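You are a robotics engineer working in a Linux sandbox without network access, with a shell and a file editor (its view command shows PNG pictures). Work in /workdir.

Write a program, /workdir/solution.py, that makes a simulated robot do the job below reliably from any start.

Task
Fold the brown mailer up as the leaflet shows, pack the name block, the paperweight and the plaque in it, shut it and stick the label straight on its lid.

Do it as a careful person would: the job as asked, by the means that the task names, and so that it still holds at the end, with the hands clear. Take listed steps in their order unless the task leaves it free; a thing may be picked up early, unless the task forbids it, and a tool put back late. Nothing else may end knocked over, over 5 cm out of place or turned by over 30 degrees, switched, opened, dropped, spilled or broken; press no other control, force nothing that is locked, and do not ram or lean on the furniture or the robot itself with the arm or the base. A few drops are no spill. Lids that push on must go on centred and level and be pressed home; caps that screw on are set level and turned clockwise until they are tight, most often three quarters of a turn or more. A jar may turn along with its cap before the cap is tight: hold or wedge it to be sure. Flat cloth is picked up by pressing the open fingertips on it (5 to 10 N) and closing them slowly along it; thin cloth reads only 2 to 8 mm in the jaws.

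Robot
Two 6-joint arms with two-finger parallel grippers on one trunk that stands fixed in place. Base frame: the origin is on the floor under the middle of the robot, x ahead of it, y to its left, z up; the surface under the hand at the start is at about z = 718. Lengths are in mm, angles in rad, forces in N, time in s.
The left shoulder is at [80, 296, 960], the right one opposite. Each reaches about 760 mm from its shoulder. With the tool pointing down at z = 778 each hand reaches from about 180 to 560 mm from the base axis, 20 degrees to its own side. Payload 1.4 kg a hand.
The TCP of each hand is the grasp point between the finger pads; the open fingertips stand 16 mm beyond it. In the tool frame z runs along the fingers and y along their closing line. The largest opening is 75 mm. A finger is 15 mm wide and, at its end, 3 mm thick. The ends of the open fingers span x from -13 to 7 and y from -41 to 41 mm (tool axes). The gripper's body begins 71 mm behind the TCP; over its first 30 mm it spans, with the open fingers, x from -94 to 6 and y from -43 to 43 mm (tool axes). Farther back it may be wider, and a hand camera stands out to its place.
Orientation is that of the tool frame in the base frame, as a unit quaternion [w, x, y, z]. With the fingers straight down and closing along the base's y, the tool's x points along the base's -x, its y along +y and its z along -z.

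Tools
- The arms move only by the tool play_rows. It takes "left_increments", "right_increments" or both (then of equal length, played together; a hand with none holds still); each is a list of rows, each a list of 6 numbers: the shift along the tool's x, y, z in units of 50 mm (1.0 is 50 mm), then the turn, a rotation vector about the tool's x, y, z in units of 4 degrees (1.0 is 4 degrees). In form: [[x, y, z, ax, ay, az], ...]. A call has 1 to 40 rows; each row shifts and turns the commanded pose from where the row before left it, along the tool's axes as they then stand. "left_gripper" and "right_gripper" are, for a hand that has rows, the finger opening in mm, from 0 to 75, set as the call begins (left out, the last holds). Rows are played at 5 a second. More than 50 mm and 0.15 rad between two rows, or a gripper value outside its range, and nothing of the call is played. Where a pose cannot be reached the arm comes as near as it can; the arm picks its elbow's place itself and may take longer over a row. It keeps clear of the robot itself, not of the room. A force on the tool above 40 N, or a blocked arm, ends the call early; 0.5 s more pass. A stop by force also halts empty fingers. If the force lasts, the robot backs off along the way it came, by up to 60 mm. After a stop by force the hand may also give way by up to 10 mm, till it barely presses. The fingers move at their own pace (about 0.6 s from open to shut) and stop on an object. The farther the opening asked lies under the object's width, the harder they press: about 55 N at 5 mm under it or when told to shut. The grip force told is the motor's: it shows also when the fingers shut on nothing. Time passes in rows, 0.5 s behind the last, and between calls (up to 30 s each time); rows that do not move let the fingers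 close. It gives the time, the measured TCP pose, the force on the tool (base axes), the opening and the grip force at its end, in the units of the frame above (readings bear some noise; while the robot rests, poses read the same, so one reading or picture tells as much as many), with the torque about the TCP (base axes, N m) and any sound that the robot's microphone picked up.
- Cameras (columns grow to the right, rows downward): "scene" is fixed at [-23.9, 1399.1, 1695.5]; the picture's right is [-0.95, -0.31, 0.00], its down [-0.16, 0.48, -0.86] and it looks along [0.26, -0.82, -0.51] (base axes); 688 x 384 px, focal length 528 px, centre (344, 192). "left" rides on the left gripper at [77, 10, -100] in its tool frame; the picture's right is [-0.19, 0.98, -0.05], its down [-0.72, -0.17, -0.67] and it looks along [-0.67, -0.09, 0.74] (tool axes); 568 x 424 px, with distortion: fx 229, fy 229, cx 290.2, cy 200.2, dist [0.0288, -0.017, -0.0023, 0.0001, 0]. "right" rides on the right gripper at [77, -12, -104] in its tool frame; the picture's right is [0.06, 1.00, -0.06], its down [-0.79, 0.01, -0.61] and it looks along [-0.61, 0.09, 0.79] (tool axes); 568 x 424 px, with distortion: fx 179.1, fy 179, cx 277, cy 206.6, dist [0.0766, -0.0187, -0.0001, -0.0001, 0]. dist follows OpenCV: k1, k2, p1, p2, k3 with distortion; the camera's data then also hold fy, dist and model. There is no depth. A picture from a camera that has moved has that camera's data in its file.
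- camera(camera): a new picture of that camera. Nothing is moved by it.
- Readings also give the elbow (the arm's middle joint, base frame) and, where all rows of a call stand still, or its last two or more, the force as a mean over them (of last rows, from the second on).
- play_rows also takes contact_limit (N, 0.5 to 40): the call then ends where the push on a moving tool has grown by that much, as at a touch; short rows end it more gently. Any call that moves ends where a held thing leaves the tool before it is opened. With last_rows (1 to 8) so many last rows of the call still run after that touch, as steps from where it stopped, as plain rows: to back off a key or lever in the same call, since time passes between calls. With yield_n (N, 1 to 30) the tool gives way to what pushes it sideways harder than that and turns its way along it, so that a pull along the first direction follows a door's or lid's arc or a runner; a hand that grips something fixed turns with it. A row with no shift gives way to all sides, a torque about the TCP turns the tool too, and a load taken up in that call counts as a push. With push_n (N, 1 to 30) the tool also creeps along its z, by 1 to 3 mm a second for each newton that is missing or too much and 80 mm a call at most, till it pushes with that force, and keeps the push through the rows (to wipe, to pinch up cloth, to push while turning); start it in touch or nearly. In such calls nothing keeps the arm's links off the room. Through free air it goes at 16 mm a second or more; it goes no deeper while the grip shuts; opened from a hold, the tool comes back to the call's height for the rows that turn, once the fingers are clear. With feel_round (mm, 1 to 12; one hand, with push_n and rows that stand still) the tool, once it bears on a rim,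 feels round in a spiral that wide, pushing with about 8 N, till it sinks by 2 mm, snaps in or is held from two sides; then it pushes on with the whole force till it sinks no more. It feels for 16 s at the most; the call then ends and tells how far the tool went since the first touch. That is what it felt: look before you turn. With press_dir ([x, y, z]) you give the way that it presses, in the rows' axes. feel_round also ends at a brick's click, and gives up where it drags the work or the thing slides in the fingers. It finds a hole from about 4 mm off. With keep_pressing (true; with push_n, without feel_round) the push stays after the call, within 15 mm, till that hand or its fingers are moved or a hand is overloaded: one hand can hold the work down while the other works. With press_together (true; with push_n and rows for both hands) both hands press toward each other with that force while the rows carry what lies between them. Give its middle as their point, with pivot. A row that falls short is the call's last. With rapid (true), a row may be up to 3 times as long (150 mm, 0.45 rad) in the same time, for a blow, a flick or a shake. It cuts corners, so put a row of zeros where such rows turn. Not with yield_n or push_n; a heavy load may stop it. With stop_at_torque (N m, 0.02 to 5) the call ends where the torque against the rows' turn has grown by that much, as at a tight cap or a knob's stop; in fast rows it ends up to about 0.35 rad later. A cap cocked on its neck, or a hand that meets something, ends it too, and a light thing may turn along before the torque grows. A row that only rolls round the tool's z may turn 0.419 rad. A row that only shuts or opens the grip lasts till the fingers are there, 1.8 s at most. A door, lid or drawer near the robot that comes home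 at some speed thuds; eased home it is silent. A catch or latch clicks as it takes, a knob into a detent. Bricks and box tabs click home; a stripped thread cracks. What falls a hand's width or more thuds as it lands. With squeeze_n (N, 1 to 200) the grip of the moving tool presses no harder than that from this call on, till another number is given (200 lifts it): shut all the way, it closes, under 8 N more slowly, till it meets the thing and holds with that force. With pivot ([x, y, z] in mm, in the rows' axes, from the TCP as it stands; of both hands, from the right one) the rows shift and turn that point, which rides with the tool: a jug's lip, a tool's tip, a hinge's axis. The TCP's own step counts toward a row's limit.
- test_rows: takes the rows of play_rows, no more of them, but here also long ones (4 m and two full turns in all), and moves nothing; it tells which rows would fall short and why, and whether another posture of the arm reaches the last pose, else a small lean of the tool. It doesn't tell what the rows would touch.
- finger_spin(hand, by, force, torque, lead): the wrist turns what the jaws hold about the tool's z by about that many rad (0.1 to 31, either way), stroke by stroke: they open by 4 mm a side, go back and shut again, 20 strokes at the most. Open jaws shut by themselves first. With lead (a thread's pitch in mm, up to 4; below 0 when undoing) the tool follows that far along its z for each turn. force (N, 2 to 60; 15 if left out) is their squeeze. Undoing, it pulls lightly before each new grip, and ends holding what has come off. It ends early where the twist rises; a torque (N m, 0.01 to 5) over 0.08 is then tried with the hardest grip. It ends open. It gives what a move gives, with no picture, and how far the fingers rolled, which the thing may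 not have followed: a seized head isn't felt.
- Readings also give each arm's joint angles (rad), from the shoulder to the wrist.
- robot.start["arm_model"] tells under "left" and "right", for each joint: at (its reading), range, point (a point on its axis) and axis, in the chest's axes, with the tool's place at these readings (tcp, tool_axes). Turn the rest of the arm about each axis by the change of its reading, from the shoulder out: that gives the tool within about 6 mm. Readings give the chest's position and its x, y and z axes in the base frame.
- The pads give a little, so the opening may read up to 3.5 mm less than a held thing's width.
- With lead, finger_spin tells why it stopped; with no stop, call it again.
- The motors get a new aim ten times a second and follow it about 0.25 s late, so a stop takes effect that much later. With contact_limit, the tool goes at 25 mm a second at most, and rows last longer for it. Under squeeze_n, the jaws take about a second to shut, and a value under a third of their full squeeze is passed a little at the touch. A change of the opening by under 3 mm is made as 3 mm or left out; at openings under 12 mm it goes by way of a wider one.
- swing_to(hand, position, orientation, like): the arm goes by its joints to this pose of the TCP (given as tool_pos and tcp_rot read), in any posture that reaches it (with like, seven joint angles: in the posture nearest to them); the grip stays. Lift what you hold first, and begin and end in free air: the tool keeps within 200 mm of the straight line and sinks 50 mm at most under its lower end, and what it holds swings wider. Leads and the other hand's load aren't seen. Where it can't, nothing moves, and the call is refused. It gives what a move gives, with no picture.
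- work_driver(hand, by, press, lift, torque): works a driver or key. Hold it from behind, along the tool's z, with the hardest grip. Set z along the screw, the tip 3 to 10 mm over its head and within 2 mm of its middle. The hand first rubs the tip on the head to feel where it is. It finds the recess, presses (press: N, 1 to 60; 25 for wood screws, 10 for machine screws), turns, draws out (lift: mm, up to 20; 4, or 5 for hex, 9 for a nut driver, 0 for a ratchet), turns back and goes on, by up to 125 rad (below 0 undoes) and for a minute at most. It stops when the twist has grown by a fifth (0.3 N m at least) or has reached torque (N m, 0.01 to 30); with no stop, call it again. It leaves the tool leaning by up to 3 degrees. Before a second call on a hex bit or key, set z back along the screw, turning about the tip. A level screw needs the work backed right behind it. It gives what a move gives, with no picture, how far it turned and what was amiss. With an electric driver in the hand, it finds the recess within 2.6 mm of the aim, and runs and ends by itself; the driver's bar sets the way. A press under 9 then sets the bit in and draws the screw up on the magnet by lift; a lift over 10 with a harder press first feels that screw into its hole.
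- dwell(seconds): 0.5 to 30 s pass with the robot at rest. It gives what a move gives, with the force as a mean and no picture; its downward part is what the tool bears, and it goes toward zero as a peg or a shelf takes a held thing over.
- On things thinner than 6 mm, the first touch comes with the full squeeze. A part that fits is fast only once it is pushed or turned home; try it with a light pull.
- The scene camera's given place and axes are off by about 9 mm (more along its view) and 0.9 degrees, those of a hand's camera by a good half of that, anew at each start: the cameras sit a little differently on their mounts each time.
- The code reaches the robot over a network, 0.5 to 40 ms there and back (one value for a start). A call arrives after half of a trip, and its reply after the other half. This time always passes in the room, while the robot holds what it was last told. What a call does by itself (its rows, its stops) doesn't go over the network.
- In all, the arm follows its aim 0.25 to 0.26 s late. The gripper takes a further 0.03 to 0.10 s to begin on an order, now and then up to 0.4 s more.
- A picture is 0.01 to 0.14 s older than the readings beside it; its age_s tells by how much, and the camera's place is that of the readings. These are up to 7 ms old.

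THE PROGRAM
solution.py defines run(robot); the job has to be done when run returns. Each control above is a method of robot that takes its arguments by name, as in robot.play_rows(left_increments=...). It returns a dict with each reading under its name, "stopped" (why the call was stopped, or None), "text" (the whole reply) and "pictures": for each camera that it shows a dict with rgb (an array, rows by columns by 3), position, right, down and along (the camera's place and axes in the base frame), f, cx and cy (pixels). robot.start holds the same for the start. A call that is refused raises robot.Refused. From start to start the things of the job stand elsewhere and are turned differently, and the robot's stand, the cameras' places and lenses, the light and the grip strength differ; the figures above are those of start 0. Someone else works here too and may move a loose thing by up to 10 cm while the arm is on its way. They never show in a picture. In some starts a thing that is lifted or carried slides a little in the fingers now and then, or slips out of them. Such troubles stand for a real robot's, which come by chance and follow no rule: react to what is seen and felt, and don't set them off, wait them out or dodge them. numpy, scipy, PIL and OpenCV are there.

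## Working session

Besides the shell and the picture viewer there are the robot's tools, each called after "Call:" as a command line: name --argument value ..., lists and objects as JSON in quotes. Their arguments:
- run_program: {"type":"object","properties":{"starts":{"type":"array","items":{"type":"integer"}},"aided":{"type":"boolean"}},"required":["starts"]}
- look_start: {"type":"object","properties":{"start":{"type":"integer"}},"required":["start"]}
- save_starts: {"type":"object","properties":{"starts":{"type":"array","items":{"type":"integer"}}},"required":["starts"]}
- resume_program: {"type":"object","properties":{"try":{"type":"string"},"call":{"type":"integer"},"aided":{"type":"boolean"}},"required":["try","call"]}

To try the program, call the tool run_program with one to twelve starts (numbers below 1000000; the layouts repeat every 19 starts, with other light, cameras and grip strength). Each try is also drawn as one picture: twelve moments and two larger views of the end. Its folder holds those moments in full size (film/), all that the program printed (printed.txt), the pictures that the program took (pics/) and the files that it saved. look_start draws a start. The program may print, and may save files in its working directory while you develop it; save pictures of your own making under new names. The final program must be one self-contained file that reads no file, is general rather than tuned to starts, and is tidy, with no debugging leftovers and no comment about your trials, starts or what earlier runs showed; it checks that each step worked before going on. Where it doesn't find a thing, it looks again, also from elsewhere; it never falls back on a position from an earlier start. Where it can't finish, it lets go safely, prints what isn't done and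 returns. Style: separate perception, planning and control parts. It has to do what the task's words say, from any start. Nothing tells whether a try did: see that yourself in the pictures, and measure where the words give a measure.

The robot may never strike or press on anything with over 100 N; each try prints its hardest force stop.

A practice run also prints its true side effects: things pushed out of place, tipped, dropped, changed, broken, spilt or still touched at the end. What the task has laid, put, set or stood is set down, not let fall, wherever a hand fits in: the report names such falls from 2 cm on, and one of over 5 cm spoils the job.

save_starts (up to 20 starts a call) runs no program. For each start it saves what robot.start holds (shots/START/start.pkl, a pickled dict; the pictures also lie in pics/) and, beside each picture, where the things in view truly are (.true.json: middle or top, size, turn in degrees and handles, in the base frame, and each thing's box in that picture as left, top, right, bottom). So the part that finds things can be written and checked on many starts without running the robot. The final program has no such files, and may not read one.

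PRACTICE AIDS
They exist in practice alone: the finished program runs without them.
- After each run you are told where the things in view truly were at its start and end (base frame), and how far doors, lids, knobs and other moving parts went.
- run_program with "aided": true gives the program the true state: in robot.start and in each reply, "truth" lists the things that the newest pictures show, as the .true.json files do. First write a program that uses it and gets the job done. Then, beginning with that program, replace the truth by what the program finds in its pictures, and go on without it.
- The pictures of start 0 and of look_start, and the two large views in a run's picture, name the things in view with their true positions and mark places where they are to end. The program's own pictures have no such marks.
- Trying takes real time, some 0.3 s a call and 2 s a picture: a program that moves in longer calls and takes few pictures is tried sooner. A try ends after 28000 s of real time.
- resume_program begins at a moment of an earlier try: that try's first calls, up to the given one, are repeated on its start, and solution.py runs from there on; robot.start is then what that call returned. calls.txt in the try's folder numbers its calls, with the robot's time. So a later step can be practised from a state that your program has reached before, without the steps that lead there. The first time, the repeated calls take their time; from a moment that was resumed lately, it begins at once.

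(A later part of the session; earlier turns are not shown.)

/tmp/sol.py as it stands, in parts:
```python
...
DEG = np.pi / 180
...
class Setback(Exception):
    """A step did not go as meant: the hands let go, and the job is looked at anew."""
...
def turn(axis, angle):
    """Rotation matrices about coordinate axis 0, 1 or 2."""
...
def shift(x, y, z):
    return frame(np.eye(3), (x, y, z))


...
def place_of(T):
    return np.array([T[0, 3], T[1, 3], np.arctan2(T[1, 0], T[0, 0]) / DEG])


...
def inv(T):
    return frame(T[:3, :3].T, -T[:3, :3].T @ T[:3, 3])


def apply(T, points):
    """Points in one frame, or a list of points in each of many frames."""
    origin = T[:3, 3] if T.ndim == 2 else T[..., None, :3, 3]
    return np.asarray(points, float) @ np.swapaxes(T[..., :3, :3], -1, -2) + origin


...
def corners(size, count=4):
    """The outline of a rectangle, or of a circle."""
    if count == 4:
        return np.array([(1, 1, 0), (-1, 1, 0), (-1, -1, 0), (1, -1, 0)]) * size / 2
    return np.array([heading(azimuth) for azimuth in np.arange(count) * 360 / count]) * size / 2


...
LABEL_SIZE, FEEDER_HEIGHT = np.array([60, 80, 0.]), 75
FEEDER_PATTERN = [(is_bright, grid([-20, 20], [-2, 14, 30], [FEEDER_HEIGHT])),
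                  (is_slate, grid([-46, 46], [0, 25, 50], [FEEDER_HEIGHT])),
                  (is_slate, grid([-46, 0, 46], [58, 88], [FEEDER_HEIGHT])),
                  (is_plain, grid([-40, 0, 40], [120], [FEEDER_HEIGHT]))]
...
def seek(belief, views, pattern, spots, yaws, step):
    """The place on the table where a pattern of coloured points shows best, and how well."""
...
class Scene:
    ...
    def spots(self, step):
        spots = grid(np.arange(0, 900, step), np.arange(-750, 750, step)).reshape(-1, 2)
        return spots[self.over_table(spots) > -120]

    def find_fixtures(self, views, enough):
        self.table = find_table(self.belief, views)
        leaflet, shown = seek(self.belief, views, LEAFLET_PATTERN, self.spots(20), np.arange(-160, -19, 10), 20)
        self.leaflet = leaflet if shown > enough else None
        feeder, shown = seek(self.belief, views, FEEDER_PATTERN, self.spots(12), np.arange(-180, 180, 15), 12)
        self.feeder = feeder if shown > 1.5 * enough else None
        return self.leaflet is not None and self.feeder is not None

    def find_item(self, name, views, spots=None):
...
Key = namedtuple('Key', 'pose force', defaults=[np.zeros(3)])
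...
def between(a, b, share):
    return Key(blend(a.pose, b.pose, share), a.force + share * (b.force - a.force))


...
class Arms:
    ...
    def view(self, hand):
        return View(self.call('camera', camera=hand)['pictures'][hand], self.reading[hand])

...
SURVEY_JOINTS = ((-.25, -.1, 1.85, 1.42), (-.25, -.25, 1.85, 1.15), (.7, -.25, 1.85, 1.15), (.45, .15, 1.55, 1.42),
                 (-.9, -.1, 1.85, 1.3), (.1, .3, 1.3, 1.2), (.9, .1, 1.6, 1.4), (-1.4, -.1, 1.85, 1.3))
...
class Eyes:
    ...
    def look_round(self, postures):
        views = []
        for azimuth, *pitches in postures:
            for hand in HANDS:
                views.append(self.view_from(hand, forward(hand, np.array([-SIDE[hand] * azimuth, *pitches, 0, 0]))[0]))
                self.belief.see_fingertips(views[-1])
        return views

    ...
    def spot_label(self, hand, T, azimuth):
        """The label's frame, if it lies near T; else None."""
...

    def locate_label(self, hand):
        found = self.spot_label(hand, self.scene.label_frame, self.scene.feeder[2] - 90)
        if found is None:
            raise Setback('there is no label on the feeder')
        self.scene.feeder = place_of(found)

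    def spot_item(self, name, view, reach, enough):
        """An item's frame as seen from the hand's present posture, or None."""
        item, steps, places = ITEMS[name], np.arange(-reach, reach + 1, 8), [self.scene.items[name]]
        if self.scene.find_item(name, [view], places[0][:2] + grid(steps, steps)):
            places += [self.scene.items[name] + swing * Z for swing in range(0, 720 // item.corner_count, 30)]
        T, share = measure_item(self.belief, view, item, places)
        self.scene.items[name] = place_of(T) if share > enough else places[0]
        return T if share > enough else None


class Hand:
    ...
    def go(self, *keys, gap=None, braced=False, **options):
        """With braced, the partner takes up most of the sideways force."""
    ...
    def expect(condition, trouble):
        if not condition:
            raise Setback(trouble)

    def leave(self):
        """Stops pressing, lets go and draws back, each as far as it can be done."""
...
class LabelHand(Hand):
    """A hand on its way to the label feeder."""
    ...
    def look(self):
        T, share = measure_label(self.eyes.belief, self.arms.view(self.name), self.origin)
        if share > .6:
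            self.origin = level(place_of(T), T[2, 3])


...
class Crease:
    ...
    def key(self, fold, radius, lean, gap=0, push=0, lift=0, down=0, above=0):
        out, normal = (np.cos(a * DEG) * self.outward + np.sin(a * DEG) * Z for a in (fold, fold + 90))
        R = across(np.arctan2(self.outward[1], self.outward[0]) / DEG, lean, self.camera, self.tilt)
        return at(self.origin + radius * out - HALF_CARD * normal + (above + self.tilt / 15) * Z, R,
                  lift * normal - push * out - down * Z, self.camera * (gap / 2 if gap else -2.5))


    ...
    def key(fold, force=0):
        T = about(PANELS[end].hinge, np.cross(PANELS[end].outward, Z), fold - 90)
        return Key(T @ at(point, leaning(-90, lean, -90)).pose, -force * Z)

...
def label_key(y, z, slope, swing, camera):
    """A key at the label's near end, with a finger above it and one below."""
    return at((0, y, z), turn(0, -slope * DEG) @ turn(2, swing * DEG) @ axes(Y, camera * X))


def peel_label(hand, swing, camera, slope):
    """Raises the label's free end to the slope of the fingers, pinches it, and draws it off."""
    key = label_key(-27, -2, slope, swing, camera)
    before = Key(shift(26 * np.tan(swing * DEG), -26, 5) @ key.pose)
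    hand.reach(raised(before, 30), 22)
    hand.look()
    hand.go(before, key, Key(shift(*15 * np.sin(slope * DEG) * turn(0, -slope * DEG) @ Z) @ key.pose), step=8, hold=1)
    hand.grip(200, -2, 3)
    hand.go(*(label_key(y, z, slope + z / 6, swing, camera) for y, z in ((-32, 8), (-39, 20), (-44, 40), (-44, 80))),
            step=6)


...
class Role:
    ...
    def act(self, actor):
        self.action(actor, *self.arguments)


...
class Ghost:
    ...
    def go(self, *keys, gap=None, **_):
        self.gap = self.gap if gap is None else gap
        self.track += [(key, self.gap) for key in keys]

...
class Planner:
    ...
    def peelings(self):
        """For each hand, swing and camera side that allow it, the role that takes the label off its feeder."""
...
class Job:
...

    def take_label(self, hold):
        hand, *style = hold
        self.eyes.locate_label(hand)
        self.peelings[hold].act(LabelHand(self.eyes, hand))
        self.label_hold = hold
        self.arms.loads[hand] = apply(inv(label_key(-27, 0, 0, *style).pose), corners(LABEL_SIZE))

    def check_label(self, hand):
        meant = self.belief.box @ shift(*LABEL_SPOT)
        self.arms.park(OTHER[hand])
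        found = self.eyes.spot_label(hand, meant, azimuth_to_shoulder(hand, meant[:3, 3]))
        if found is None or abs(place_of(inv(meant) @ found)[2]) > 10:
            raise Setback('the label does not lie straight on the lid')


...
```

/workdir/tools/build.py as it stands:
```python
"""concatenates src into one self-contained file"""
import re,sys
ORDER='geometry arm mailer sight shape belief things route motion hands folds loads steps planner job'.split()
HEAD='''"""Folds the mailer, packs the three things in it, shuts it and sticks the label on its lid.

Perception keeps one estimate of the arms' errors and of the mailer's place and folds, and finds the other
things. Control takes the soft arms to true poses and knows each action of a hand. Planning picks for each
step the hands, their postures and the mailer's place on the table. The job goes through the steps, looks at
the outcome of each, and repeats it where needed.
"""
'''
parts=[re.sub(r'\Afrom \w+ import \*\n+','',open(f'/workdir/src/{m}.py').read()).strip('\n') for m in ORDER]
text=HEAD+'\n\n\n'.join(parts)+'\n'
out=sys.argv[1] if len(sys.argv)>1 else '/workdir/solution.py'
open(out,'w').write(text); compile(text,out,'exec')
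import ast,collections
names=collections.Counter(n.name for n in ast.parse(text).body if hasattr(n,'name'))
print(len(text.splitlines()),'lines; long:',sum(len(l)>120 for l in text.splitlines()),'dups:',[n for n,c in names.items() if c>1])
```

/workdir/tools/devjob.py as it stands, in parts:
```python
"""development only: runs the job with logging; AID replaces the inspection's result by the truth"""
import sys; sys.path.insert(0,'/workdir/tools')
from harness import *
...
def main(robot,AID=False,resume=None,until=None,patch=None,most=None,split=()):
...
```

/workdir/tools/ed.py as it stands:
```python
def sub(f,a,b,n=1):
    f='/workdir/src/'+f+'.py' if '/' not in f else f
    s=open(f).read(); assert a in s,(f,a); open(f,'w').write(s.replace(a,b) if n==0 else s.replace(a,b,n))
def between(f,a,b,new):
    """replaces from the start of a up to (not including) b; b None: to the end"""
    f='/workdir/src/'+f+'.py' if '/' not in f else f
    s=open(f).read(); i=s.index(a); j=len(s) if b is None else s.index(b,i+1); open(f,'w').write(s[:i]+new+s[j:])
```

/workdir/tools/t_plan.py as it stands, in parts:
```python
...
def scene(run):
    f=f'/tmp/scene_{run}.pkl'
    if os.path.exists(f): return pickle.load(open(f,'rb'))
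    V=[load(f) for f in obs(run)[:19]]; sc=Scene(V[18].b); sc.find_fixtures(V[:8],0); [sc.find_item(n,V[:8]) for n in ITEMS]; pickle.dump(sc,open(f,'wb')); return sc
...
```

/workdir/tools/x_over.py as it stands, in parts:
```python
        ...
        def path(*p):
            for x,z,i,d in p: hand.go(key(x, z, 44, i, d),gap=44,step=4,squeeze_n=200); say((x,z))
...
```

View /workdir/v/a.png

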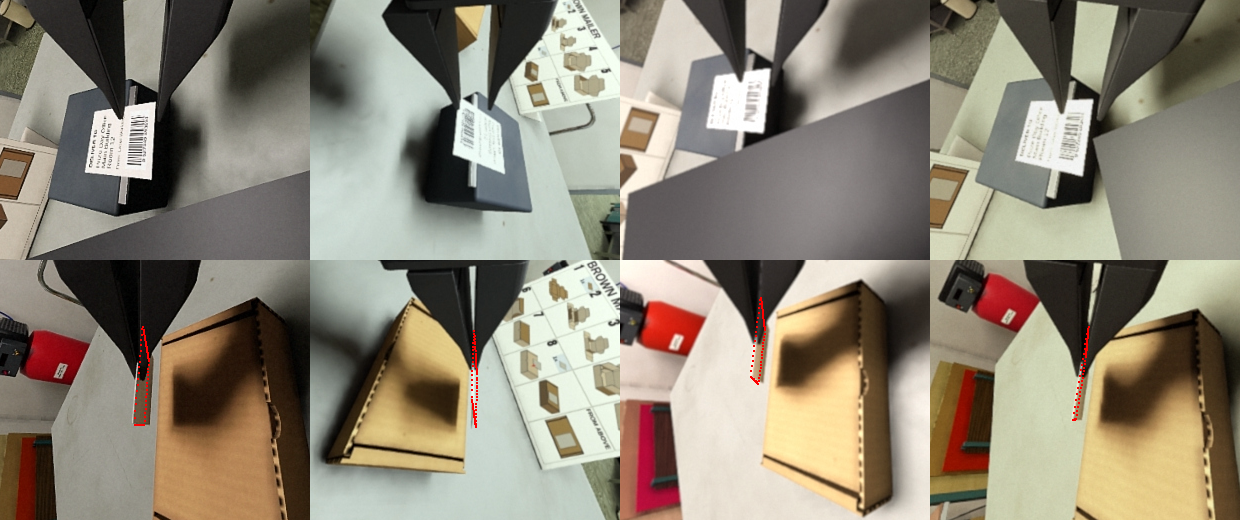

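```bash
cd /workdir && cat > /tmp/e.py <<'E'
import sys; sys.path.insert(0,'/workdir/tools')
from ed import *
sub('loads','''    hand.go(before, key, Key(shift(*15 * np.sin(slope * DEG) * turn(0, -slope * DEG) @ Z) @ key.pose), step=8, hold=1)
''','''    lifted = label_key(-13 - 13.5 * np.cos(slope * DEG), 13.5 * np.sin(slope * DEG) - 2, slope, swing, camera)
    hand.go(before, key, lifted, step=8, hold=1)
''')
sub('things','''        feeder, shown = seek(self.belief, views, FEEDER_PATTERN, self.spots(12), np.arange(-180, 180, 15), 12)
        self.feeder = feeder if shown > 1.5 * enough else None
        return self.leaflet is not None and self.feeder is not None
''','''        return self.find_feeder(views, 1.5 * enough) and self.leaflet is not None

    def find_feeder(self, views, enough):
        place, shown = seek(self.belief, views, FEEDER_PATTERN, self.spots(12), np.arange(-180, 180, 15), 12)
        if shown > enough:
            self.feeder = place
        return shown > enough
''')
between('hands','    def locate_label','    def spot_item','''    def locate_label(self, hand):
        """Finds the label on its feeder anew: where that last was, or else anywhere."""
        for postures in (SURVEY_JOINTS, ()):
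            found = self.spot_label(hand, self.scene.label_frame, self.scene.feeder[2] - 90)
            if found is not None:
                self.scene.feeder = place_of(found)
                return
            self.scene.find_feeder(self.look_round(postures), 1)
        raise Setback('there is no label on the feeder')

''')
sub('hands','''self.arms.view(self.name), self.origin)
        if share > .6:''','''self.arms.view(self.name), self.origin)
        self.expect(share > .3, 'the label has moved')
        if share > .6:''')
between('job','    def take_label','    def check_label','''    def take_label(self, hold):
        name, *style = hold
        self.eyes.locate_label(name)
        hand = LabelHand(self.eyes, name)
        try:
            self.peelings[hold].act(hand)
        except Setback:
            hand.leave()
            raise
        self.label_hold = hold
        self.arms.loads[name] = apply(inv(label_key(-27, 0, 0, *style).pose), corners(LABEL_SIZE))

''')
E
python /tmp/e.py; cat > solution.py <<'E'
import sys; sys.path.insert(0,'/workdir/tools')
from devjob import main
def run(robot): main(robot,resume='131_start104/at1000',most=3)
E
ls runs/131_start104/at1000.pkl; python tools/build.py /tmp/sol.py
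```

```text
runs/131_start104/at1000.pkl
2689 lines; long: 0 dups: []
```

Call:
resume_program --try "131_start104" --call 1000 --aided true

```text
start 104: the program ran to its end; ended at 2683 s after 81 calls; force stops 0; side effects: none; picture: runs/137_start104/film.png
truly, at the start (base frame, mm): brown mailer middle [341.0, -165.0, 715.0], turned 79.0 degrees; name block middle [319.0, 81.0, 723.0], turned -119.0 degrees; brown mailer inside top [337.0, -164.0, 717.0], turned 79.0 degrees; paperweight middle [553.0, -99.0, 722.0], turned 153.0 degrees; plaque middle [508.0, -57.0, 722.0], turned 48.0 degrees; label middle [108.0, -501.0, 789.0], turned -112.0 degrees; brown mailer left outer wall middle [318.0, -279.0, 715.0], turned to -0.0 degrees (shut 90.0, open 0.0); brown mailer left wall top middle [312.0, -309.0, 715.0], turned to 0.0 degrees (shut 90.0, open 0.0); brown mailer left back ear middle [241.0, -256.0, 715.0], turned to 0.0 degrees (shut 90.0, open 0.0); brown mailer left inner wall middle [306.0, -339.0, 715.0], turned to 0.0 degrees (shut 90.0, open 0.0); brown mailer left front ear middle [398.0, -287.0, 715.0], turned to -0.0 degrees (shut 90.0, open 0.0); brown mailer back wall middle [261.0, -149.0, 715.0], turned to -0.0 degrees (shut 90.0, open 0.0); brown mailer left lid wing middle [164.0, -229.0, 715.0], turned to 0.0 degrees (shut 90.0, open 0.0); brown mailer front wall middle [420.0, -181.0, 715.0], turned to 0.0 degrees (shut 90.0, open 0.0); brown mailer lid middle [183.0, -134.0, 715.0], turned to -0.0 degrees (shut 90.0, open 0.0); leaflet middle [502.0, -465.0, 846.0], turned -128.0 degrees
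truly, at the end (base frame, mm): brown mailer inside top [394.0, -78.0, 717.0], turned -81.0 degrees; label middle [390.0, -101.0, 769.0], turned -81.0 degrees; leaflet middle [502.0, -465.0, 846.0], turned -128.0 degrees; label feeder middle [148.0, -517.0, 751.0], turned -112.0 degrees; brown mailer right wall top middle [404.0, -163.0, 770.0], turned to 92.7 degrees (shut 90.0, open 0.0); brown mailer right outer wall middle [405.0, -166.0, 743.0], turned to 89.5 degrees (shut 90.0, open 0.0); brown mailer right lid wing middle [403.0, -155.0, 748.0], turned to 91.2 degrees (shut 90.0, open 0.0); brown mailer right inner wall middle [403.0, -159.0, 743.0], turned to 86.6 degrees (shut 90.0, open 0.0); brown mailer front wall middle [337.0, -88.0, 742.0], turned to 89.3 degrees (shut 90.0, open 0.0); brown mailer lid middle [391.0, -79.0, 768.0], turned to 91.4 degrees (shut 90.0, open 0.0); brown mailer tuck flap middle [340.0, -88.0, 741.0], turned to 88.1 degrees (shut 90.0, open 0.0); brown mailer back wall middle [442.0, -70.0, 743.0], turned to 91.1 degrees (shut 90.0, open 0.0); brown mailer left wall top middle [376.0, 5.0, 770.0], turned to 89.1 degrees (shut 90.0, open 0.0)
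truly, parts that move: brown mailer left outer wall turns from 90 (shut) to 0 (open) degrees: -0 at the start, -0 to 90.5 on the way, 89.5 at the end; brown mailer left wall top turns from 90 (shut) to 0 (open) degrees: 0 at the start, 0 to 107 on the way, 89.1 at the end; brown mailer left back ear turns from 90 (shut) to 0 (open) degrees: 0 at the start, -25.4 to 143.5 on the way, 89.5 at the end; brown mailer left inner wall turns from 90 (shut) to 0 (open) degrees: 0 at the start, 0 to 109.5 on the way, 90.1 at the end; brown mailer left front ear turns from 90 (shut) to 0 (open) degrees: -0 at the start, -27.9 to 153.7 on the way, 89.5 at the end; brown mailer back wall turns from 90 (shut) to 0 (open) degrees: -0 at the start, -0 to 145.3 on the way, 91.1 at the end; brown mailer left lid wing turns from 90 (shut) to 0 (open) degrees: 0 at the start, -0.5 to 157.1 on the way, 90.5 at the end; brown mailer front wall turns from 90 (shut) to 0 (open) degrees: 0 at the start, 0 to 146.7 on the way, 89.3 at the end
```

```bash
cd /workdir && python tools/build.py; grep -v glance runs/137_start104/log.txt | sed -E 's/ f89.* (nam\[)/ \1/' | cut -c1-200
```

```text
2689 lines; long: 0 dups: []
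STEP 21 stick the label on @ 1000
label 1000 l+1 press_label[] r0 + r+1 lay_label[20, -1, 42] r6.2
label 1003 [4,-8,-1,0]
label 1027 [2,-4,-1,-1]
= 1040 t2608 [390,-79,-81] err[1,0,1,1] t+12
STEP 22 press the label down @ 1040
fold 1040 l+1 smooth_label[] r0
= 1080 t2678 [390,-79,-81] err[1,0,1,1] t+12
END 21 22 DONE [390,-79,-81] nam[-19,24,11,180,0] pla[-20,-20,10,-179,0] pap[47,-1,10,138,0] lab[22,-3,54,0,3] n1081 sim2682 real186
```

```bash
cd /workdir && python - <<'E'
import ast,re,collections
t=open('solution.py').read(); T=ast.parse(t)
words=collections.Counter(re.findall(r'\w+',t))
defs=set()
for n in ast.walk(T):
    if isinstance(n,(ast.FunctionDef,ast.ClassDef)): defs.add(n.name)
    if isinstance(n,ast.Name) and isinstance(n.ctx,ast.Store): defs.add(n.id)
    if isinstance(n,ast.Attribute) and isinstance(n.ctx,ast.Store): defs.add(n.attr)
    if isinstance(n,ast.alias): defs.add(n.asname or n.name)
print('unused',[d for d in defs if words[d]<2])
for f in ast.walk(T):
    if isinstance(f,ast.FunctionDef):
        loads={n.id for n in ast.walk(f) if isinstance(n,ast.Name) and isinstance(n.ctx,ast.Load)}
        u=[a for a in [x.arg for x in f.args.args]+[n.id for n in ast.walk(f) if isinstance(n,ast.Name) and isinstance(n.ctx,ast.Store)] if a not in loads and a not in('self','_')]
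        if u: print(f.name,u)
top=collections.Counter(n.id for s in T.body if isinstance(s,ast.Assign) for x in s.targets for n in ast.walk(x) if isinstance(n,ast.Name) and isinstance(n.ctx,ast.Store)); print('dup',[k for k,c in top.items() if c>1])
print([l for l in t.splitlines() if re.search(r'print\(|open\(|truth|pickle|import ',l)])
print([l.strip() for l in t.splitlines() if '#' in l and '====' not in l])
E
cat src/belief.py
```

```text
unused ['run', '__getattr__']
dup []
['import re', 'from collections import Counter, defaultdict, namedtuple', 'from contextlib import ExitStack, contextmanager, suppress', 'from itertools import product', 'import cv2', 'import numpy as np', 'from scipy import ndimage, optimize, spatial, special', 'from scipy.spatial.transform import Rotation', '        print(f\'Stopped: {setback}. Not done: {", ".join(step.name for step in job.steps)}.\')']
['# Geometry (mm, N; angles in degrees, but joint angles and rotation vectors in rad)', '# Model of the robot', '# Model of the mailer: origin in the middle of its floor, x to its right, y toward its lid', '# Perception: single pictures', "# Perception: a wide search for the mailer's shape, which is its place (x, y, yaw) followed by its folds", "# Perception: the errors of the arms, the mailer's place and its folds, in one Kalman filter", '# For each arm: 6 joint offsets, 4 sags, shift and turn of its base, shift and turn of its camera.', '# Perception: the table, the leaflet, the label feeder and the things to be packed', '# Planning: ways for one arm', '# Control: moving the arms', "# Control: looking round, and working in a thing's frame", "# Control: what a hand does to the mailer, in the mailer's frame and for its right side", "# Control: what a hand does with an item or the label, in that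 thing's frame or the mailer's", '# Planning: the steps of the job, and the ways in which each can be done', "# For each item: its spot in the mailer, the closing direction, the lean, and the cameras' sides with tilts.", '# Planning: where the mailer has to lie for each step, and how it gets there', '# The job']
from shape import *

# ======================================================================================================
# Perception: the errors of the arms, the mailer's place and its folds, in one Kalman filter
# ======================================================================================================

# For each arm: 6 joint offsets, 4 sags, shift and turn of its base, shift and turn of its camera.
ARM_MEAN = np.r_[np.zeros(6), .03, .15, .4, .6, np.zeros(12)]
ARM_SPREAD = np.r_[.7, 1, 1, 1.7, 1.7, 1.7, .05, .1, .2, .3, 5, 5, 5, .8, 1, .5, 4.5, 4.5, 5.5, .6, .6, .6]
JITTER_SPREAD = np.r_[.35, .35, .35, .12, .12, .12]
ARM = {'left': np.arange(16), 'right': np.arange(22, 38)}
MOUNT = {'left': np.arange(16, 22), 'right': np.arange(38, 44)}
BOX, FOLDS, JITTER, STATES = np.arange(44, 50), np.arange(50, 66), np.arange(66, 72), 72
PLACE = BOX[[0, 1, 5]]
SHAPE = np.r_[PLACE, FOLDS]
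TWIST_UNITS = np.array([1, 1, 1, DEG, DEG, DEG])
LINK_WEIGHTS = 9.8e-3 * np.array([1.3, 1, .4, .35, .7])
TABLE_HEIGHT = 720


def error_twists(hand, q):
    """How each error of an arm moves its tool."""
    T, places, joint_axes = forward(hand, q)
    masses = np.array([places[1:3].mean(0), places[2:4].mean(0), *places[4:], apply(T, [-44, 0, -110])])
    sag = [np.cross(LINK_WEIGHTS[j - 1:] @ (masses[j - 1:] - places[j]), -Z) @ joint_axes[j]
           for j in range(1, 5)]
    joints = np.c_[np.cross(joint_axes, T[:3, 3] - places), joint_axes] * DEG
    base = np.c_[np.cross(np.eye(3), T[:3, 3] - places[0]), np.eye(3)] * DEG
    return np.vstack([joints, joints[1:5] * np.c_[sag], np.eye(3, 6), base])


Outline = namedtuple('Outline', 'panel point pixel normal width on_card')


def outline(view, camera, frames):
    """The mailer's edges as a camera should see them."""
    eye = camera[:3, 3]
    cut = EDGE_BEYOND < 0
    panel, point, normal = EDGE_PANEL[cut], EDGE_POINT[cut], EDGE_NORMAL[cut]
    facing = np.sign(dot(eye - folded(frames, panel, point), frames[panel, :3, 2]))[:, None] * Z
    point = point + HALF_CARD * facing
    pixel, ahead, beyond, below = (view.project(camera, folded(frames, panel, point + offset))
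                                   for offset in (0, np.cross(Z, normal), normal, -2 * HALF_CARD * facing))
    across = square_to(ahead - pixel, beyond - pixel)
    depth = np.min([card_depth(frames, eye, folded(frames, panel, point + out * normal), panel)
                    for out in (4, 7)], 0)
    shown = view.contains(pixel) & (depth > 1.02)
    width = np.maximum(dot(below - pixel, across), 0)
    return Outline(*(a[shown] for a in (panel, point, pixel, across, width, depth < 9)))


class Belief:
    def __init__(self):
        self.state = np.r_[ARM_MEAN, ARM_MEAN, 0, 0, TABLE_HEIGHT, np.zeros(25)]
        self.covariance = np.diag(np.r_[ARM_SPREAD, ARM_SPREAD, 50, 50, 8, .01, .01, 20, [.01] * 22] ** 2)

    def reset(self, which, value, spread):
        self.state[which] = value
        self.covariance[which, :] = self.covariance[:, which] = 0
        self.covariance[which, which] = np.square(spread)

    @property
    def shape(self):
        return self.state[SHAPE]

    @property
    def box(self):
        x, y, z, roll, pitch, yaw = self.state[BOX]
        return frame(rot([roll * DEG, pitch * DEG, 0]) @ turn(2, yaw * DEG), (x, y, z))

    @property
    def angles(self):
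        return folds_of(self.shape)

    @property
    def table(self):
        return self.state[BOX[2]] - HALF_CARD

    def tool(self, reading):
        """Where the tool truly is."""
        return nudged(reading.pose, self.state[ARM[reading.hand]] @ error_twists(reading.hand, reading.joints))

    def joints_for(self, hand, T):
        """The joint readings at which the tool truly is at T."""
        q = inverse(hand, T)[0]
        for _ in range(2):
            q = inverse(hand, nudged(T, -self.state[ARM[hand]] @ error_twists(hand, q)))[0]
        return q

    def joint_errors(self, hand):
        """About how far the true joint angles lie from their readings, close before the trunk."""
        q = np.array([-.5 * SIDE[hand], .5, 2.2, .3, 0, 0])
        return q - self.joints_for(hand, forward(hand, q)[0])

    def mount(self, view):
        return nudged(view.mount, self.state[MOUNT[view.hand]] * TWIST_UNITS)

    def camera(self, view):
        return nudged(self.tool(view.reading), self.state[JITTER] * TWIST_UNITS) @ self.mount(view)

    def see_fingertips(self, view):
        for side in (-1, 1):
            pixel = find_fingertip(view, self.mount(view), side)
            if pixel is None:
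                continue
            tip = np.array([5.1, side * (view.reading.gap / 2 + 1.7), 15.7])
            expected = view.project(self.mount(view), tip)
            H = np.zeros((2, STATES))
            H[:, MOUNT[view.hand]] = np.transpose([view.project(nudged(self.mount(view), step), tip) - expected
                                                   for step in np.diag(TWIST_UNITS) / 10]) * 10
            weight = np.linalg.inv(H @ self.covariance @ H.T + .25 * np.eye(2))
            if (pixel - expected) @ weight @ (pixel - expected) < 20:
                gain = self.covariance @ H.T @ weight
                self.state += gain @ (pixel - expected)
                self.covariance -= gain @ H @ self.covariance

    def sensitivity(self, view, frames, panels, points, slopes):
        """How the state moves points of the mailer in a picture, given their slopes in px/mm."""
        tool, eye = self.tool(view.reading), self.camera(view)[:3, 3]
        H = np.zeros((len(points), STATES))
        by_tool = -np.c_[slopes, np.cross(points - tool[:3, 3], slopes)]
        H[:, ARM[view.hand]] = by_tool @ error_twists(view.hand, view.reading.joints).T
        H[:, MOUNT[view.hand]] = -np.c_[slopes @ tool[:3, :3],
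                                        np.cross(points - eye, slopes) @ tool[:3, :3] * DEG]
        H[:, JITTER] = by_tool * TWIST_UNITS
        H[:, BOX] = np.c_[slopes, np.cross(points - self.box[:3, 3], slopes) * DEG]
        for i, (hinge, T) in enumerate(zip(HINGES, frames[1:])):
            levers = np.cross(points - apply(T, PANELS[hinge].hinge), slopes)
            H[:, FOLDS[i]] = MOVED_BY[panels, i] * (levers @ T[:3, :3] @ np.cross(PANELS[hinge].outward, Z)) * DEG
        return H

    def see_mailer(self, view, guess=None, reaches=(12, 6, 3, 3), least=25):
        """Fits the state to the mailer's edges in a picture. Gives the number of edges that agree."""
        self.reset(JITTER, 0, JITTER_SPREAD)
        prior, certainty = self.state.copy(), np.linalg.inv(self.covariance)
        if guess is not None:
            self.state[PLACE] = guess
        agreeing = 0
        for reach in reaches:
            edges = outline(view, self.camera(view), panel_frames(self.box, self.angles))
            agreeing = 0
            if len(edges.panel) < least:
                break
            offsets, misfit, near, far = find_edges(view, edges.pixel, edges.normal, edges.width, reach)
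            allowed = (warmth(near) - warmth(far) > .2) & ~is_dark(near) & ~is_dark(far) & ~edges.on_card[:, None]
            offset, found = best_edges(offsets, misfit, allowed & (far.mean(-1) > near.mean(-1) - .9))
            if found.sum() < least:
                break
            panels, points, normals = edges.panel[found], edges.point[found], edges.normal[found]
            targets = edges.pixel[found] + normals * offset[found, None]
            for scale in np.maximum(.7, reach * .5 * .7 ** np.arange(6)):
                camera, frames = self.camera(view), panel_frames(self.box, self.angles)
                world = folded(frames, panels, points)
                pixels = view.project(camera, world)
                errors = dot(pixels - targets, normals)
                slopes = np.transpose([dot(view.project(camera, world + axis / 10) - pixels, normals) * 10
                                       for axis in (X, Y, Z)])
                H = self.sensitivity(view, frames, panels, world, slopes)
                weighted = H.T / (.6 * (1 + (errors / scale) ** 2)) ** 2
                information = certainty + weighted @ H
                self.state -= np.linalg.solve(information, weighted @ errors + certainty @ (self.state - prior))
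            agreeing = int((abs(errors) < 1).sum()) if (abs(errors) < 1).mean() > .6 else 0
        if agreeing < least:
            self.state = prior
            return 0
        self.covariance = np.linalg.inv(information)
        self.reset(JITTER, 0, JITTER_SPREAD)
        return agreeing

    def evidence(self, views):
        return [Evidence(view, self.camera(view), self.box[2, 3]) for view in views]

    def refind_mailer(self, view, reach):
        return self.see_mailer(view, seek_place(self.evidence([view]), self.shape, reach, 9)[:3])

    def discover_mailer(self, views):
        """Finds the flat blank anywhere on the table."""
        places = grid(np.arange(160, 660, 25), np.arange(-400, 401, 25), np.arange(-180, 180, 10)).reshape(-1, 3)
        scores = np.array([one.of_places(self.shape, places) for one in self.evidence(views)])
        for i in np.argsort(-scores.max(1)):
            self.reset(PLACE, places[scores[i].argmax()], (60, 60, 20))
            if self.refind_mailer(views[i], 30) > 90:
                return views[i]
        return None

    def track_mailer(self, views, meant, doubt):
        """Finds the mailer's shape after a step that was meant to change it. Tells whether it did."""
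        evidence = self.evidence(views)
        shape = seek_shape(evidence, self.shape, meant, doubt)
        if suitability(evidence, shape)[1] < .55 - .06 * doubt:
            return False
        shape[[3 + HINGES.index(name) for name in rolled_in(folds_of(shape))]] = 90
        self.reset(SHAPE, shape, np.r_[3, 3, 1.2, .3 + .7 * looseness(folds_of(shape))])
        for view in views:
            self.see_mailer(view, reaches=(5, 3, 3))
        return True

    def confirm_mailer(self, view):
        """Refines the state by a near picture. Tells whether the mailer is still where it was."""
        self.see_mailer(view, reaches=(6, 3, 3))
        evidence = self.evidence([view])
        score, shown = suitability(evidence, self.shape)
        if shown > .4:
            return True
        best = seek_shape(evidence, self.shape, self.shape)
        return suitability(evidence, best)[0] < score + 40 or norm(((best - self.shape) / SHAPE_UNITS)[:3]) < 16
```

```bash
cd /workdir && cp solution.py dev/built_138.py && md5sum solution.py
```

```text
1cdb92d5dc734dedf0f906a242ab4adb  solution.py
```

Call:
run_program --starts '[304,305,306,307,308,309,310,311,312,313,318,320]'

```text
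start 304: the program ran to its end; ended at 2245 s after 1019 calls; force stops 3, the hardest at 49 N; side effects: none; picture: runs/138_start304/film.png
truly, at the start (base frame, mm): brown mailer middle [348.0, 55.0, 719.0], turned -104.0 degrees; name block middle [280.0, 279.0, 727.0], turned -32.0 degrees; brown mailer inside top [352.0, 54.0, 721.0], turned -104.0 degrees; paperweight middle [506.0, 215.0, 726.0], turned 172.0 degrees; plaque middle [595.0, 267.0, 726.0], turned -151.0 degrees; label middle [557.0, -175.0, 793.0], turned -118.0 degrees; brown mailer right outer wall middle [319.0, -58.0, 719.0], turned to -0.0 degrees (shut 90.0, open 0.0); brown mailer right wall top middle [312.0, -88.0, 719.0], turned to 0.0 degrees (shut 90.0, open 0.0); brown mailer right inner wall middle [304.0, -117.0, 719.0], turned to 0.0 degrees (shut 90.0, open 0.0); brown mailer left inner wall middle [392.0, 226.0, 719.0], turned to 0.0 degrees (shut 90.0, open 0.0); brown mailer right back ear middle [398.0, -70.0, 719.0], turned to 0.0 degrees (shut 90.0, open 0.0); brown mailer left wall top middle [385.0, 197.0, 719.0], turned to 0.0 degrees (shut 90.0, open 0.0); brown mailer right front ear middle [244.0, -30.0, 719.0], turned to -0.0 degrees (shut 90.0, open 0.0); brown mailer left outer wall middle [377.0, 167.0, 719.0], turned to -0.0 degrees (shut 90.0, open 0.0); brown mailer left back ear middle [452.0, 140.0, 719.0], turned to 0.0 degrees (shut 90.0, open 0.0); brown mailer back wall middle [427.0, 35.0, 719.0], turned to -0.0 degrees (shut 90.0, open 0.0)
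truly, at the end (base frame, mm): brown mailer inside top [393.0, -81.0, 721.0], turned -82.0 degrees; label middle [391.0, -102.0, 774.0], turned -82.0 degrees; brown mailer right wall top middle [401.0, -166.0, 774.0], turned to 94.0 degrees (shut 90.0, open 0.0); brown mailer right outer wall middle [402.0, -169.0, 747.0], turned to 89.5 degrees (shut 90.0, open 0.0); brown mailer right inner wall middle [400.0, -162.0, 747.0], turned to 85.2 degrees (shut 90.0, open 0.0); brown mailer right lid wing middle [400.0, -153.0, 752.0], turned to 102.1 degrees (shut 90.0, open 0.0); brown mailer front wall middle [335.0, -89.0, 746.0], turned to 89.4 degrees (shut 90.0, open 0.0); brown mailer tuck flap middle [338.0, -89.0, 746.0], turned to 88.0 degrees (shut 90.0, open 0.0); brown mailer lid middle [389.0, -81.0, 772.0], turned to 91.5 degrees (shut 90.0, open 0.0); brown mailer back wall middle [441.0, -74.0, 747.0], turned to 91.1 degrees (shut 90.0, open 0.0); brown mailer left wall top middle [376.0, 3.0, 774.0], turned to 89.4 degrees (shut 90.0, open 0.0)
truly, parts that move: brown mailer right outer wall turns from 90 (shut) to 0 (open) degrees: -0 at the start, -0 to 90.5 on the way, 89.5 at the end; brown mailer right wall top turns from 90 (shut) to 0 (open) degrees: 0 at the start, 0 to 109.1 on the way, 94 at the end; brown mailer right inner wall turns from 90 (shut) to 0 (open) degrees: 0 at the start, 0 to 108.7 on the way, 85.2 at the end; brown mailer left inner wall turns from 90 (shut) to 0 (open) degrees: 0 at the start, 0 to 111.4 on the way, 89.8 at the end; brown mailer right back ear turns from 90 (shut) to 0 (open) degrees: 0 at the start, -40 to 148.4 on the way, 89.5 at the end; brown mailer left wall top turns from 90 (shut) to 0 (open) degrees: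 0 at the start, -0.2 to 110.4 on the way, 89.4 at the end; brown mailer right front ear turns from 90 (shut) to 0 (open) degrees: -0 at the start, -32.6 to 154.1 on the way, 89.5 at the end; brown mailer left outer wall turns from 90 (shut) to 0 (open) degrees: -0 at the start, -0 to 90.5 on the way, 89.5 at the end

start 305: the program ran to its end; ended at 2476 s after 1098 calls; force stops 3, the hardest at 40 N; side effects: none; picture: runs/138_start305/film.png
truly, at the start (base frame, mm): brown mailer middle [268.0, 51.0, 714.0], turned -99.0 degrees; name block middle [263.0, 327.0, 722.0], turned -121.0 degrees; brown mailer inside top [272.0, 50.0, 716.0], turned -99.0 degrees; paperweight middle [461.0, 191.0, 721.0], turned -138.0 degrees; plaque middle [355.0, 290.0, 721.0], turned -44.0 degrees; label middle [353.0, -410.0, 788.0], turned -89.0 degrees; brown mailer right outer wall middle [250.0, -64.0, 714.0], turned to -0.0 degrees (shut 90.0, open 0.0); brown mailer right wall top middle [246.0, -94.0, 714.0], turned to 0.0 degrees (shut 90.0, open 0.0); brown mailer right back ear middle [330.0, -68.0, 714.0], turned to 0.0 degrees (shut 90.0, open 0.0); brown mailer left inner wall middle [295.0, 226.0, 714.0], turned to 0.0 degrees (shut 90.0, open 0.0); brown mailer left wall top middle [290.0, 196.0, 714.0], turned to 0.0 degrees (shut 90.0, open 0.0); brown mailer right inner wall middle [241.0, -124.0, 714.0], turned to 0.0 degrees (shut 90.0, open 0.0); brown mailer right front ear middle [173.0, -44.0, 714.0], turned to -0.0 degrees (shut 90.0, open 0.0); brown mailer back wall middle [348.0, 39.0, 714.0], turned to -0.0 degrees (shut 90.0, open 0.0); brown mailer left back ear middle [363.0, 146.0, 714.0], turned to 0.0 degrees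 (shut 90.0, open 0.0); brown mailer left outer wall middle [286.0, 166.0, 714.0], turned to -0.0 degrees (shut 90.0, open 0.0)
truly, at the end (base frame, mm): label middle [399.0, -100.0, 769.0], turned -82.0 degrees; label feeder middle [396.0, -409.0, 750.0], turned -89.0 degrees; brown mailer right wall top middle [408.0, -163.0, 769.0], turned to 94.2 degrees (shut 90.0, open 0.0); brown mailer right outer wall middle [409.0, -166.0, 742.0], turned to 89.5 degrees (shut 90.0, open 0.0); brown mailer right lid wing middle [407.0, -152.0, 747.0], turned to 98.8 degrees (shut 90.0, open 0.0); brown mailer right inner wall middle [407.0, -159.0, 742.0], turned to 85.1 degrees (shut 90.0, open 0.0); brown mailer front wall middle [342.0, -87.0, 741.0], turned to 89.4 degrees (shut 90.0, open 0.0); brown mailer lid middle [396.0, -79.0, 767.0], turned to 91.5 degrees (shut 90.0, open 0.0); brown mailer tuck flap middle [345.0, -86.0, 740.0], turned to 88.0 degrees (shut 90.0, open 0.0); brown mailer back wall middle [448.0, -71.0, 742.0], turned to 91.1 degrees (shut 90.0, open 0.0); brown mailer left wall top middle [383.0, 6.0, 769.0], turned to 93.9 degrees (shut 90.0, open 0.0)
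truly, parts that move: brown mailer right outer wall turns from 90 (shut) to 0 (open) degrees: -0 at the start, -0 to 90.6 on the way, 89.5 at the end; brown mailer right wall top turns from 90 (shut) to 0 (open) degrees: 0 at the start, -0.2 to 111.9 on the way, 94.2 at the end; brown mailer right back ear turns from 90 (shut) to 0 (open) degrees: 0 at the start, -52.6 to 146.4 on the way, 89.5 at the end; brown mailer left inner wall turns from 90 (shut) to 0 (open) degrees: 0 at the start, 0 to 108.4 on the way, 85.7 at the end; brown mailer left wall top turns from 90 (shut) to 0 (open) degrees: 0 at the start, 0 to 110.3 on the way, 93.9 at the end; brown mailer right inner wall turns from 90 (shut) to 0 (open) degrees: 0 at the start, -1.4 to 110.5 on the way, 85.1 at the end; brown mailer right front ear turns from 90 (shut) to 0 (open) degrees: -0 at the start, -11.9 to 150.1 on the way, 89.5 at the end; brown mailer back wall turns from 90 (shut) to 0 (open) degrees: -0 at the start, -0 to 152.8 on the way, 91.1 at the end

start 306: the program ran to its end; ended at 2608 s after 1125 calls; force stops 1, the hardest at 40 N; side effects: none; picture: runs/138_start306/film.png
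truly, at the start (base frame, mm): brown mailer middle [346.0, 165.0, 723.0], turned -51.0 degrees; name block middle [196.0, 552.0, 731.0], turned 126.0 degrees; brown mailer inside top [349.0, 167.0, 725.0], turned -51.0 degrees; paperweight middle [304.0, 385.0, 730.0], turned -175.0 degrees; plaque middle [305.0, 564.0, 730.0], turned 176.0 degrees; label middle [355.0, -132.0, 797.0], turned -42.0 degrees; brown mailer right front ear middle [351.0, 30.0, 723.0], turned to -0.0 degrees (shut 90.0, open 0.0); brown mailer front wall middle [283.0, 114.0, 723.0], turned to 0.0 degrees (shut 90.0, open 0.0); label feeder middle [384.0, -100.0, 759.0], turned -42.0 degrees; brown mailer right outer wall middle [418.0, 74.0, 723.0], turned to -0.0 degrees (shut 90.0, open 0.0); brown mailer left inner wall middle [236.0, 303.0, 723.0], turned to 0.0 degrees (shut 90.0, open 0.0); brown mailer right wall top middle [437.0, 50.0, 723.0], turned to 0.0 degrees (shut 90.0, open 0.0); brown mailer left wall top middle [254.0, 280.0, 723.0], turned to 0.0 degrees (shut 90.0, open 0.0); brown mailer left outer wall middle [274.0, 255.0, 723.0], turned to -0.0 degrees (shut 90.0, open 0.0); brown mailer left back ear middle [341.0, 299.0, 723.0], turned to 0.0 degrees (shut 90.0, open 0.0); brown mailer right inner wall middle [456.0, 26.0, 723.0], turned to 0.0 degrees (shut 90.0, open 0.0)
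truly, at the end (base frame, mm): brown mailer middle [482.0, 96.0, 723.0], turned -60.0 degrees; brown mailer inside top [486.0, 98.0, 725.0], turned -60.0 degrees; label middle [496.0, 80.0, 778.0], turned -61.0 degrees; brown mailer left wall top middle [440.0, 170.0, 778.0], turned to 89.8 degrees (shut 90.0, open 0.0); brown mailer left outer wall middle [438.0, 173.0, 751.0], turned to 89.5 degrees (shut 90.0, open 0.0); brown mailer left lid wing middle [445.0, 163.0, 756.0], turned to 92.6 degrees (shut 90.0, open 0.0); label feeder middle [384.0, -100.0, 759.0], turned -42.0 degrees; brown mailer lid middle [483.0, 96.0, 776.0], turned to 91.5 degrees (shut 90.0, open 0.0); brown mailer front wall middle [435.0, 70.0, 750.0], turned to 89.4 degrees (shut 90.0, open 0.0); brown mailer tuck flap middle [438.0, 71.0, 750.0], turned to 88.0 degrees (shut 90.0, open 0.0); brown mailer back wall middle [528.0, 122.0, 751.0], turned to 91.1 degrees (shut 90.0, open 0.0)
truly, parts that move: brown mailer right front ear turns from 90 (shut) to 0 (open) degrees: -0 at the start, -23.9 to 149.6 on the way, 89.5 at the end; brown mailer front wall turns from 90 (shut) to 0 (open) degrees: 0 at the start, 0 to 144.7 on the way, 89.4 at the end; brown mailer right outer wall turns from 90 (shut) to 0 (open) degrees: -0 at the start, -0 to 91.9 on the way, 89.5 at the end; brown mailer left inner wall turns from 90 (shut) to 0 (open) degrees: 0 at the start, 0 to 111.1 on the way, 89.4 at the end; brown mailer right wall top turns from 90 (shut) to 0 (open) degrees: 0 at the start, 0 to 99.8 on the way, 84 at the end; brown mailer left wall top turns from 90 (shut) to 0 (open) degrees: 0 at the start, 0 to 106.2 on the way, 89.8 at the end; brown mailer left outer wall turns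 from 90 (shut) to 0 (open) degrees: -0 at the start, -0 to 90.5 on the way, 89.5 at the end; brown mailer left back ear turns from 90 (shut) to 0 (open) degrees: 0 at the start, -51.4 to 145.6 on the way, 89.5 at the end

start 307: the program ran to its end; ended at 2260 s after 981 calls; force stops 1, the hardest at 40 N; side effects: none; picture: runs/138_start307/film.png
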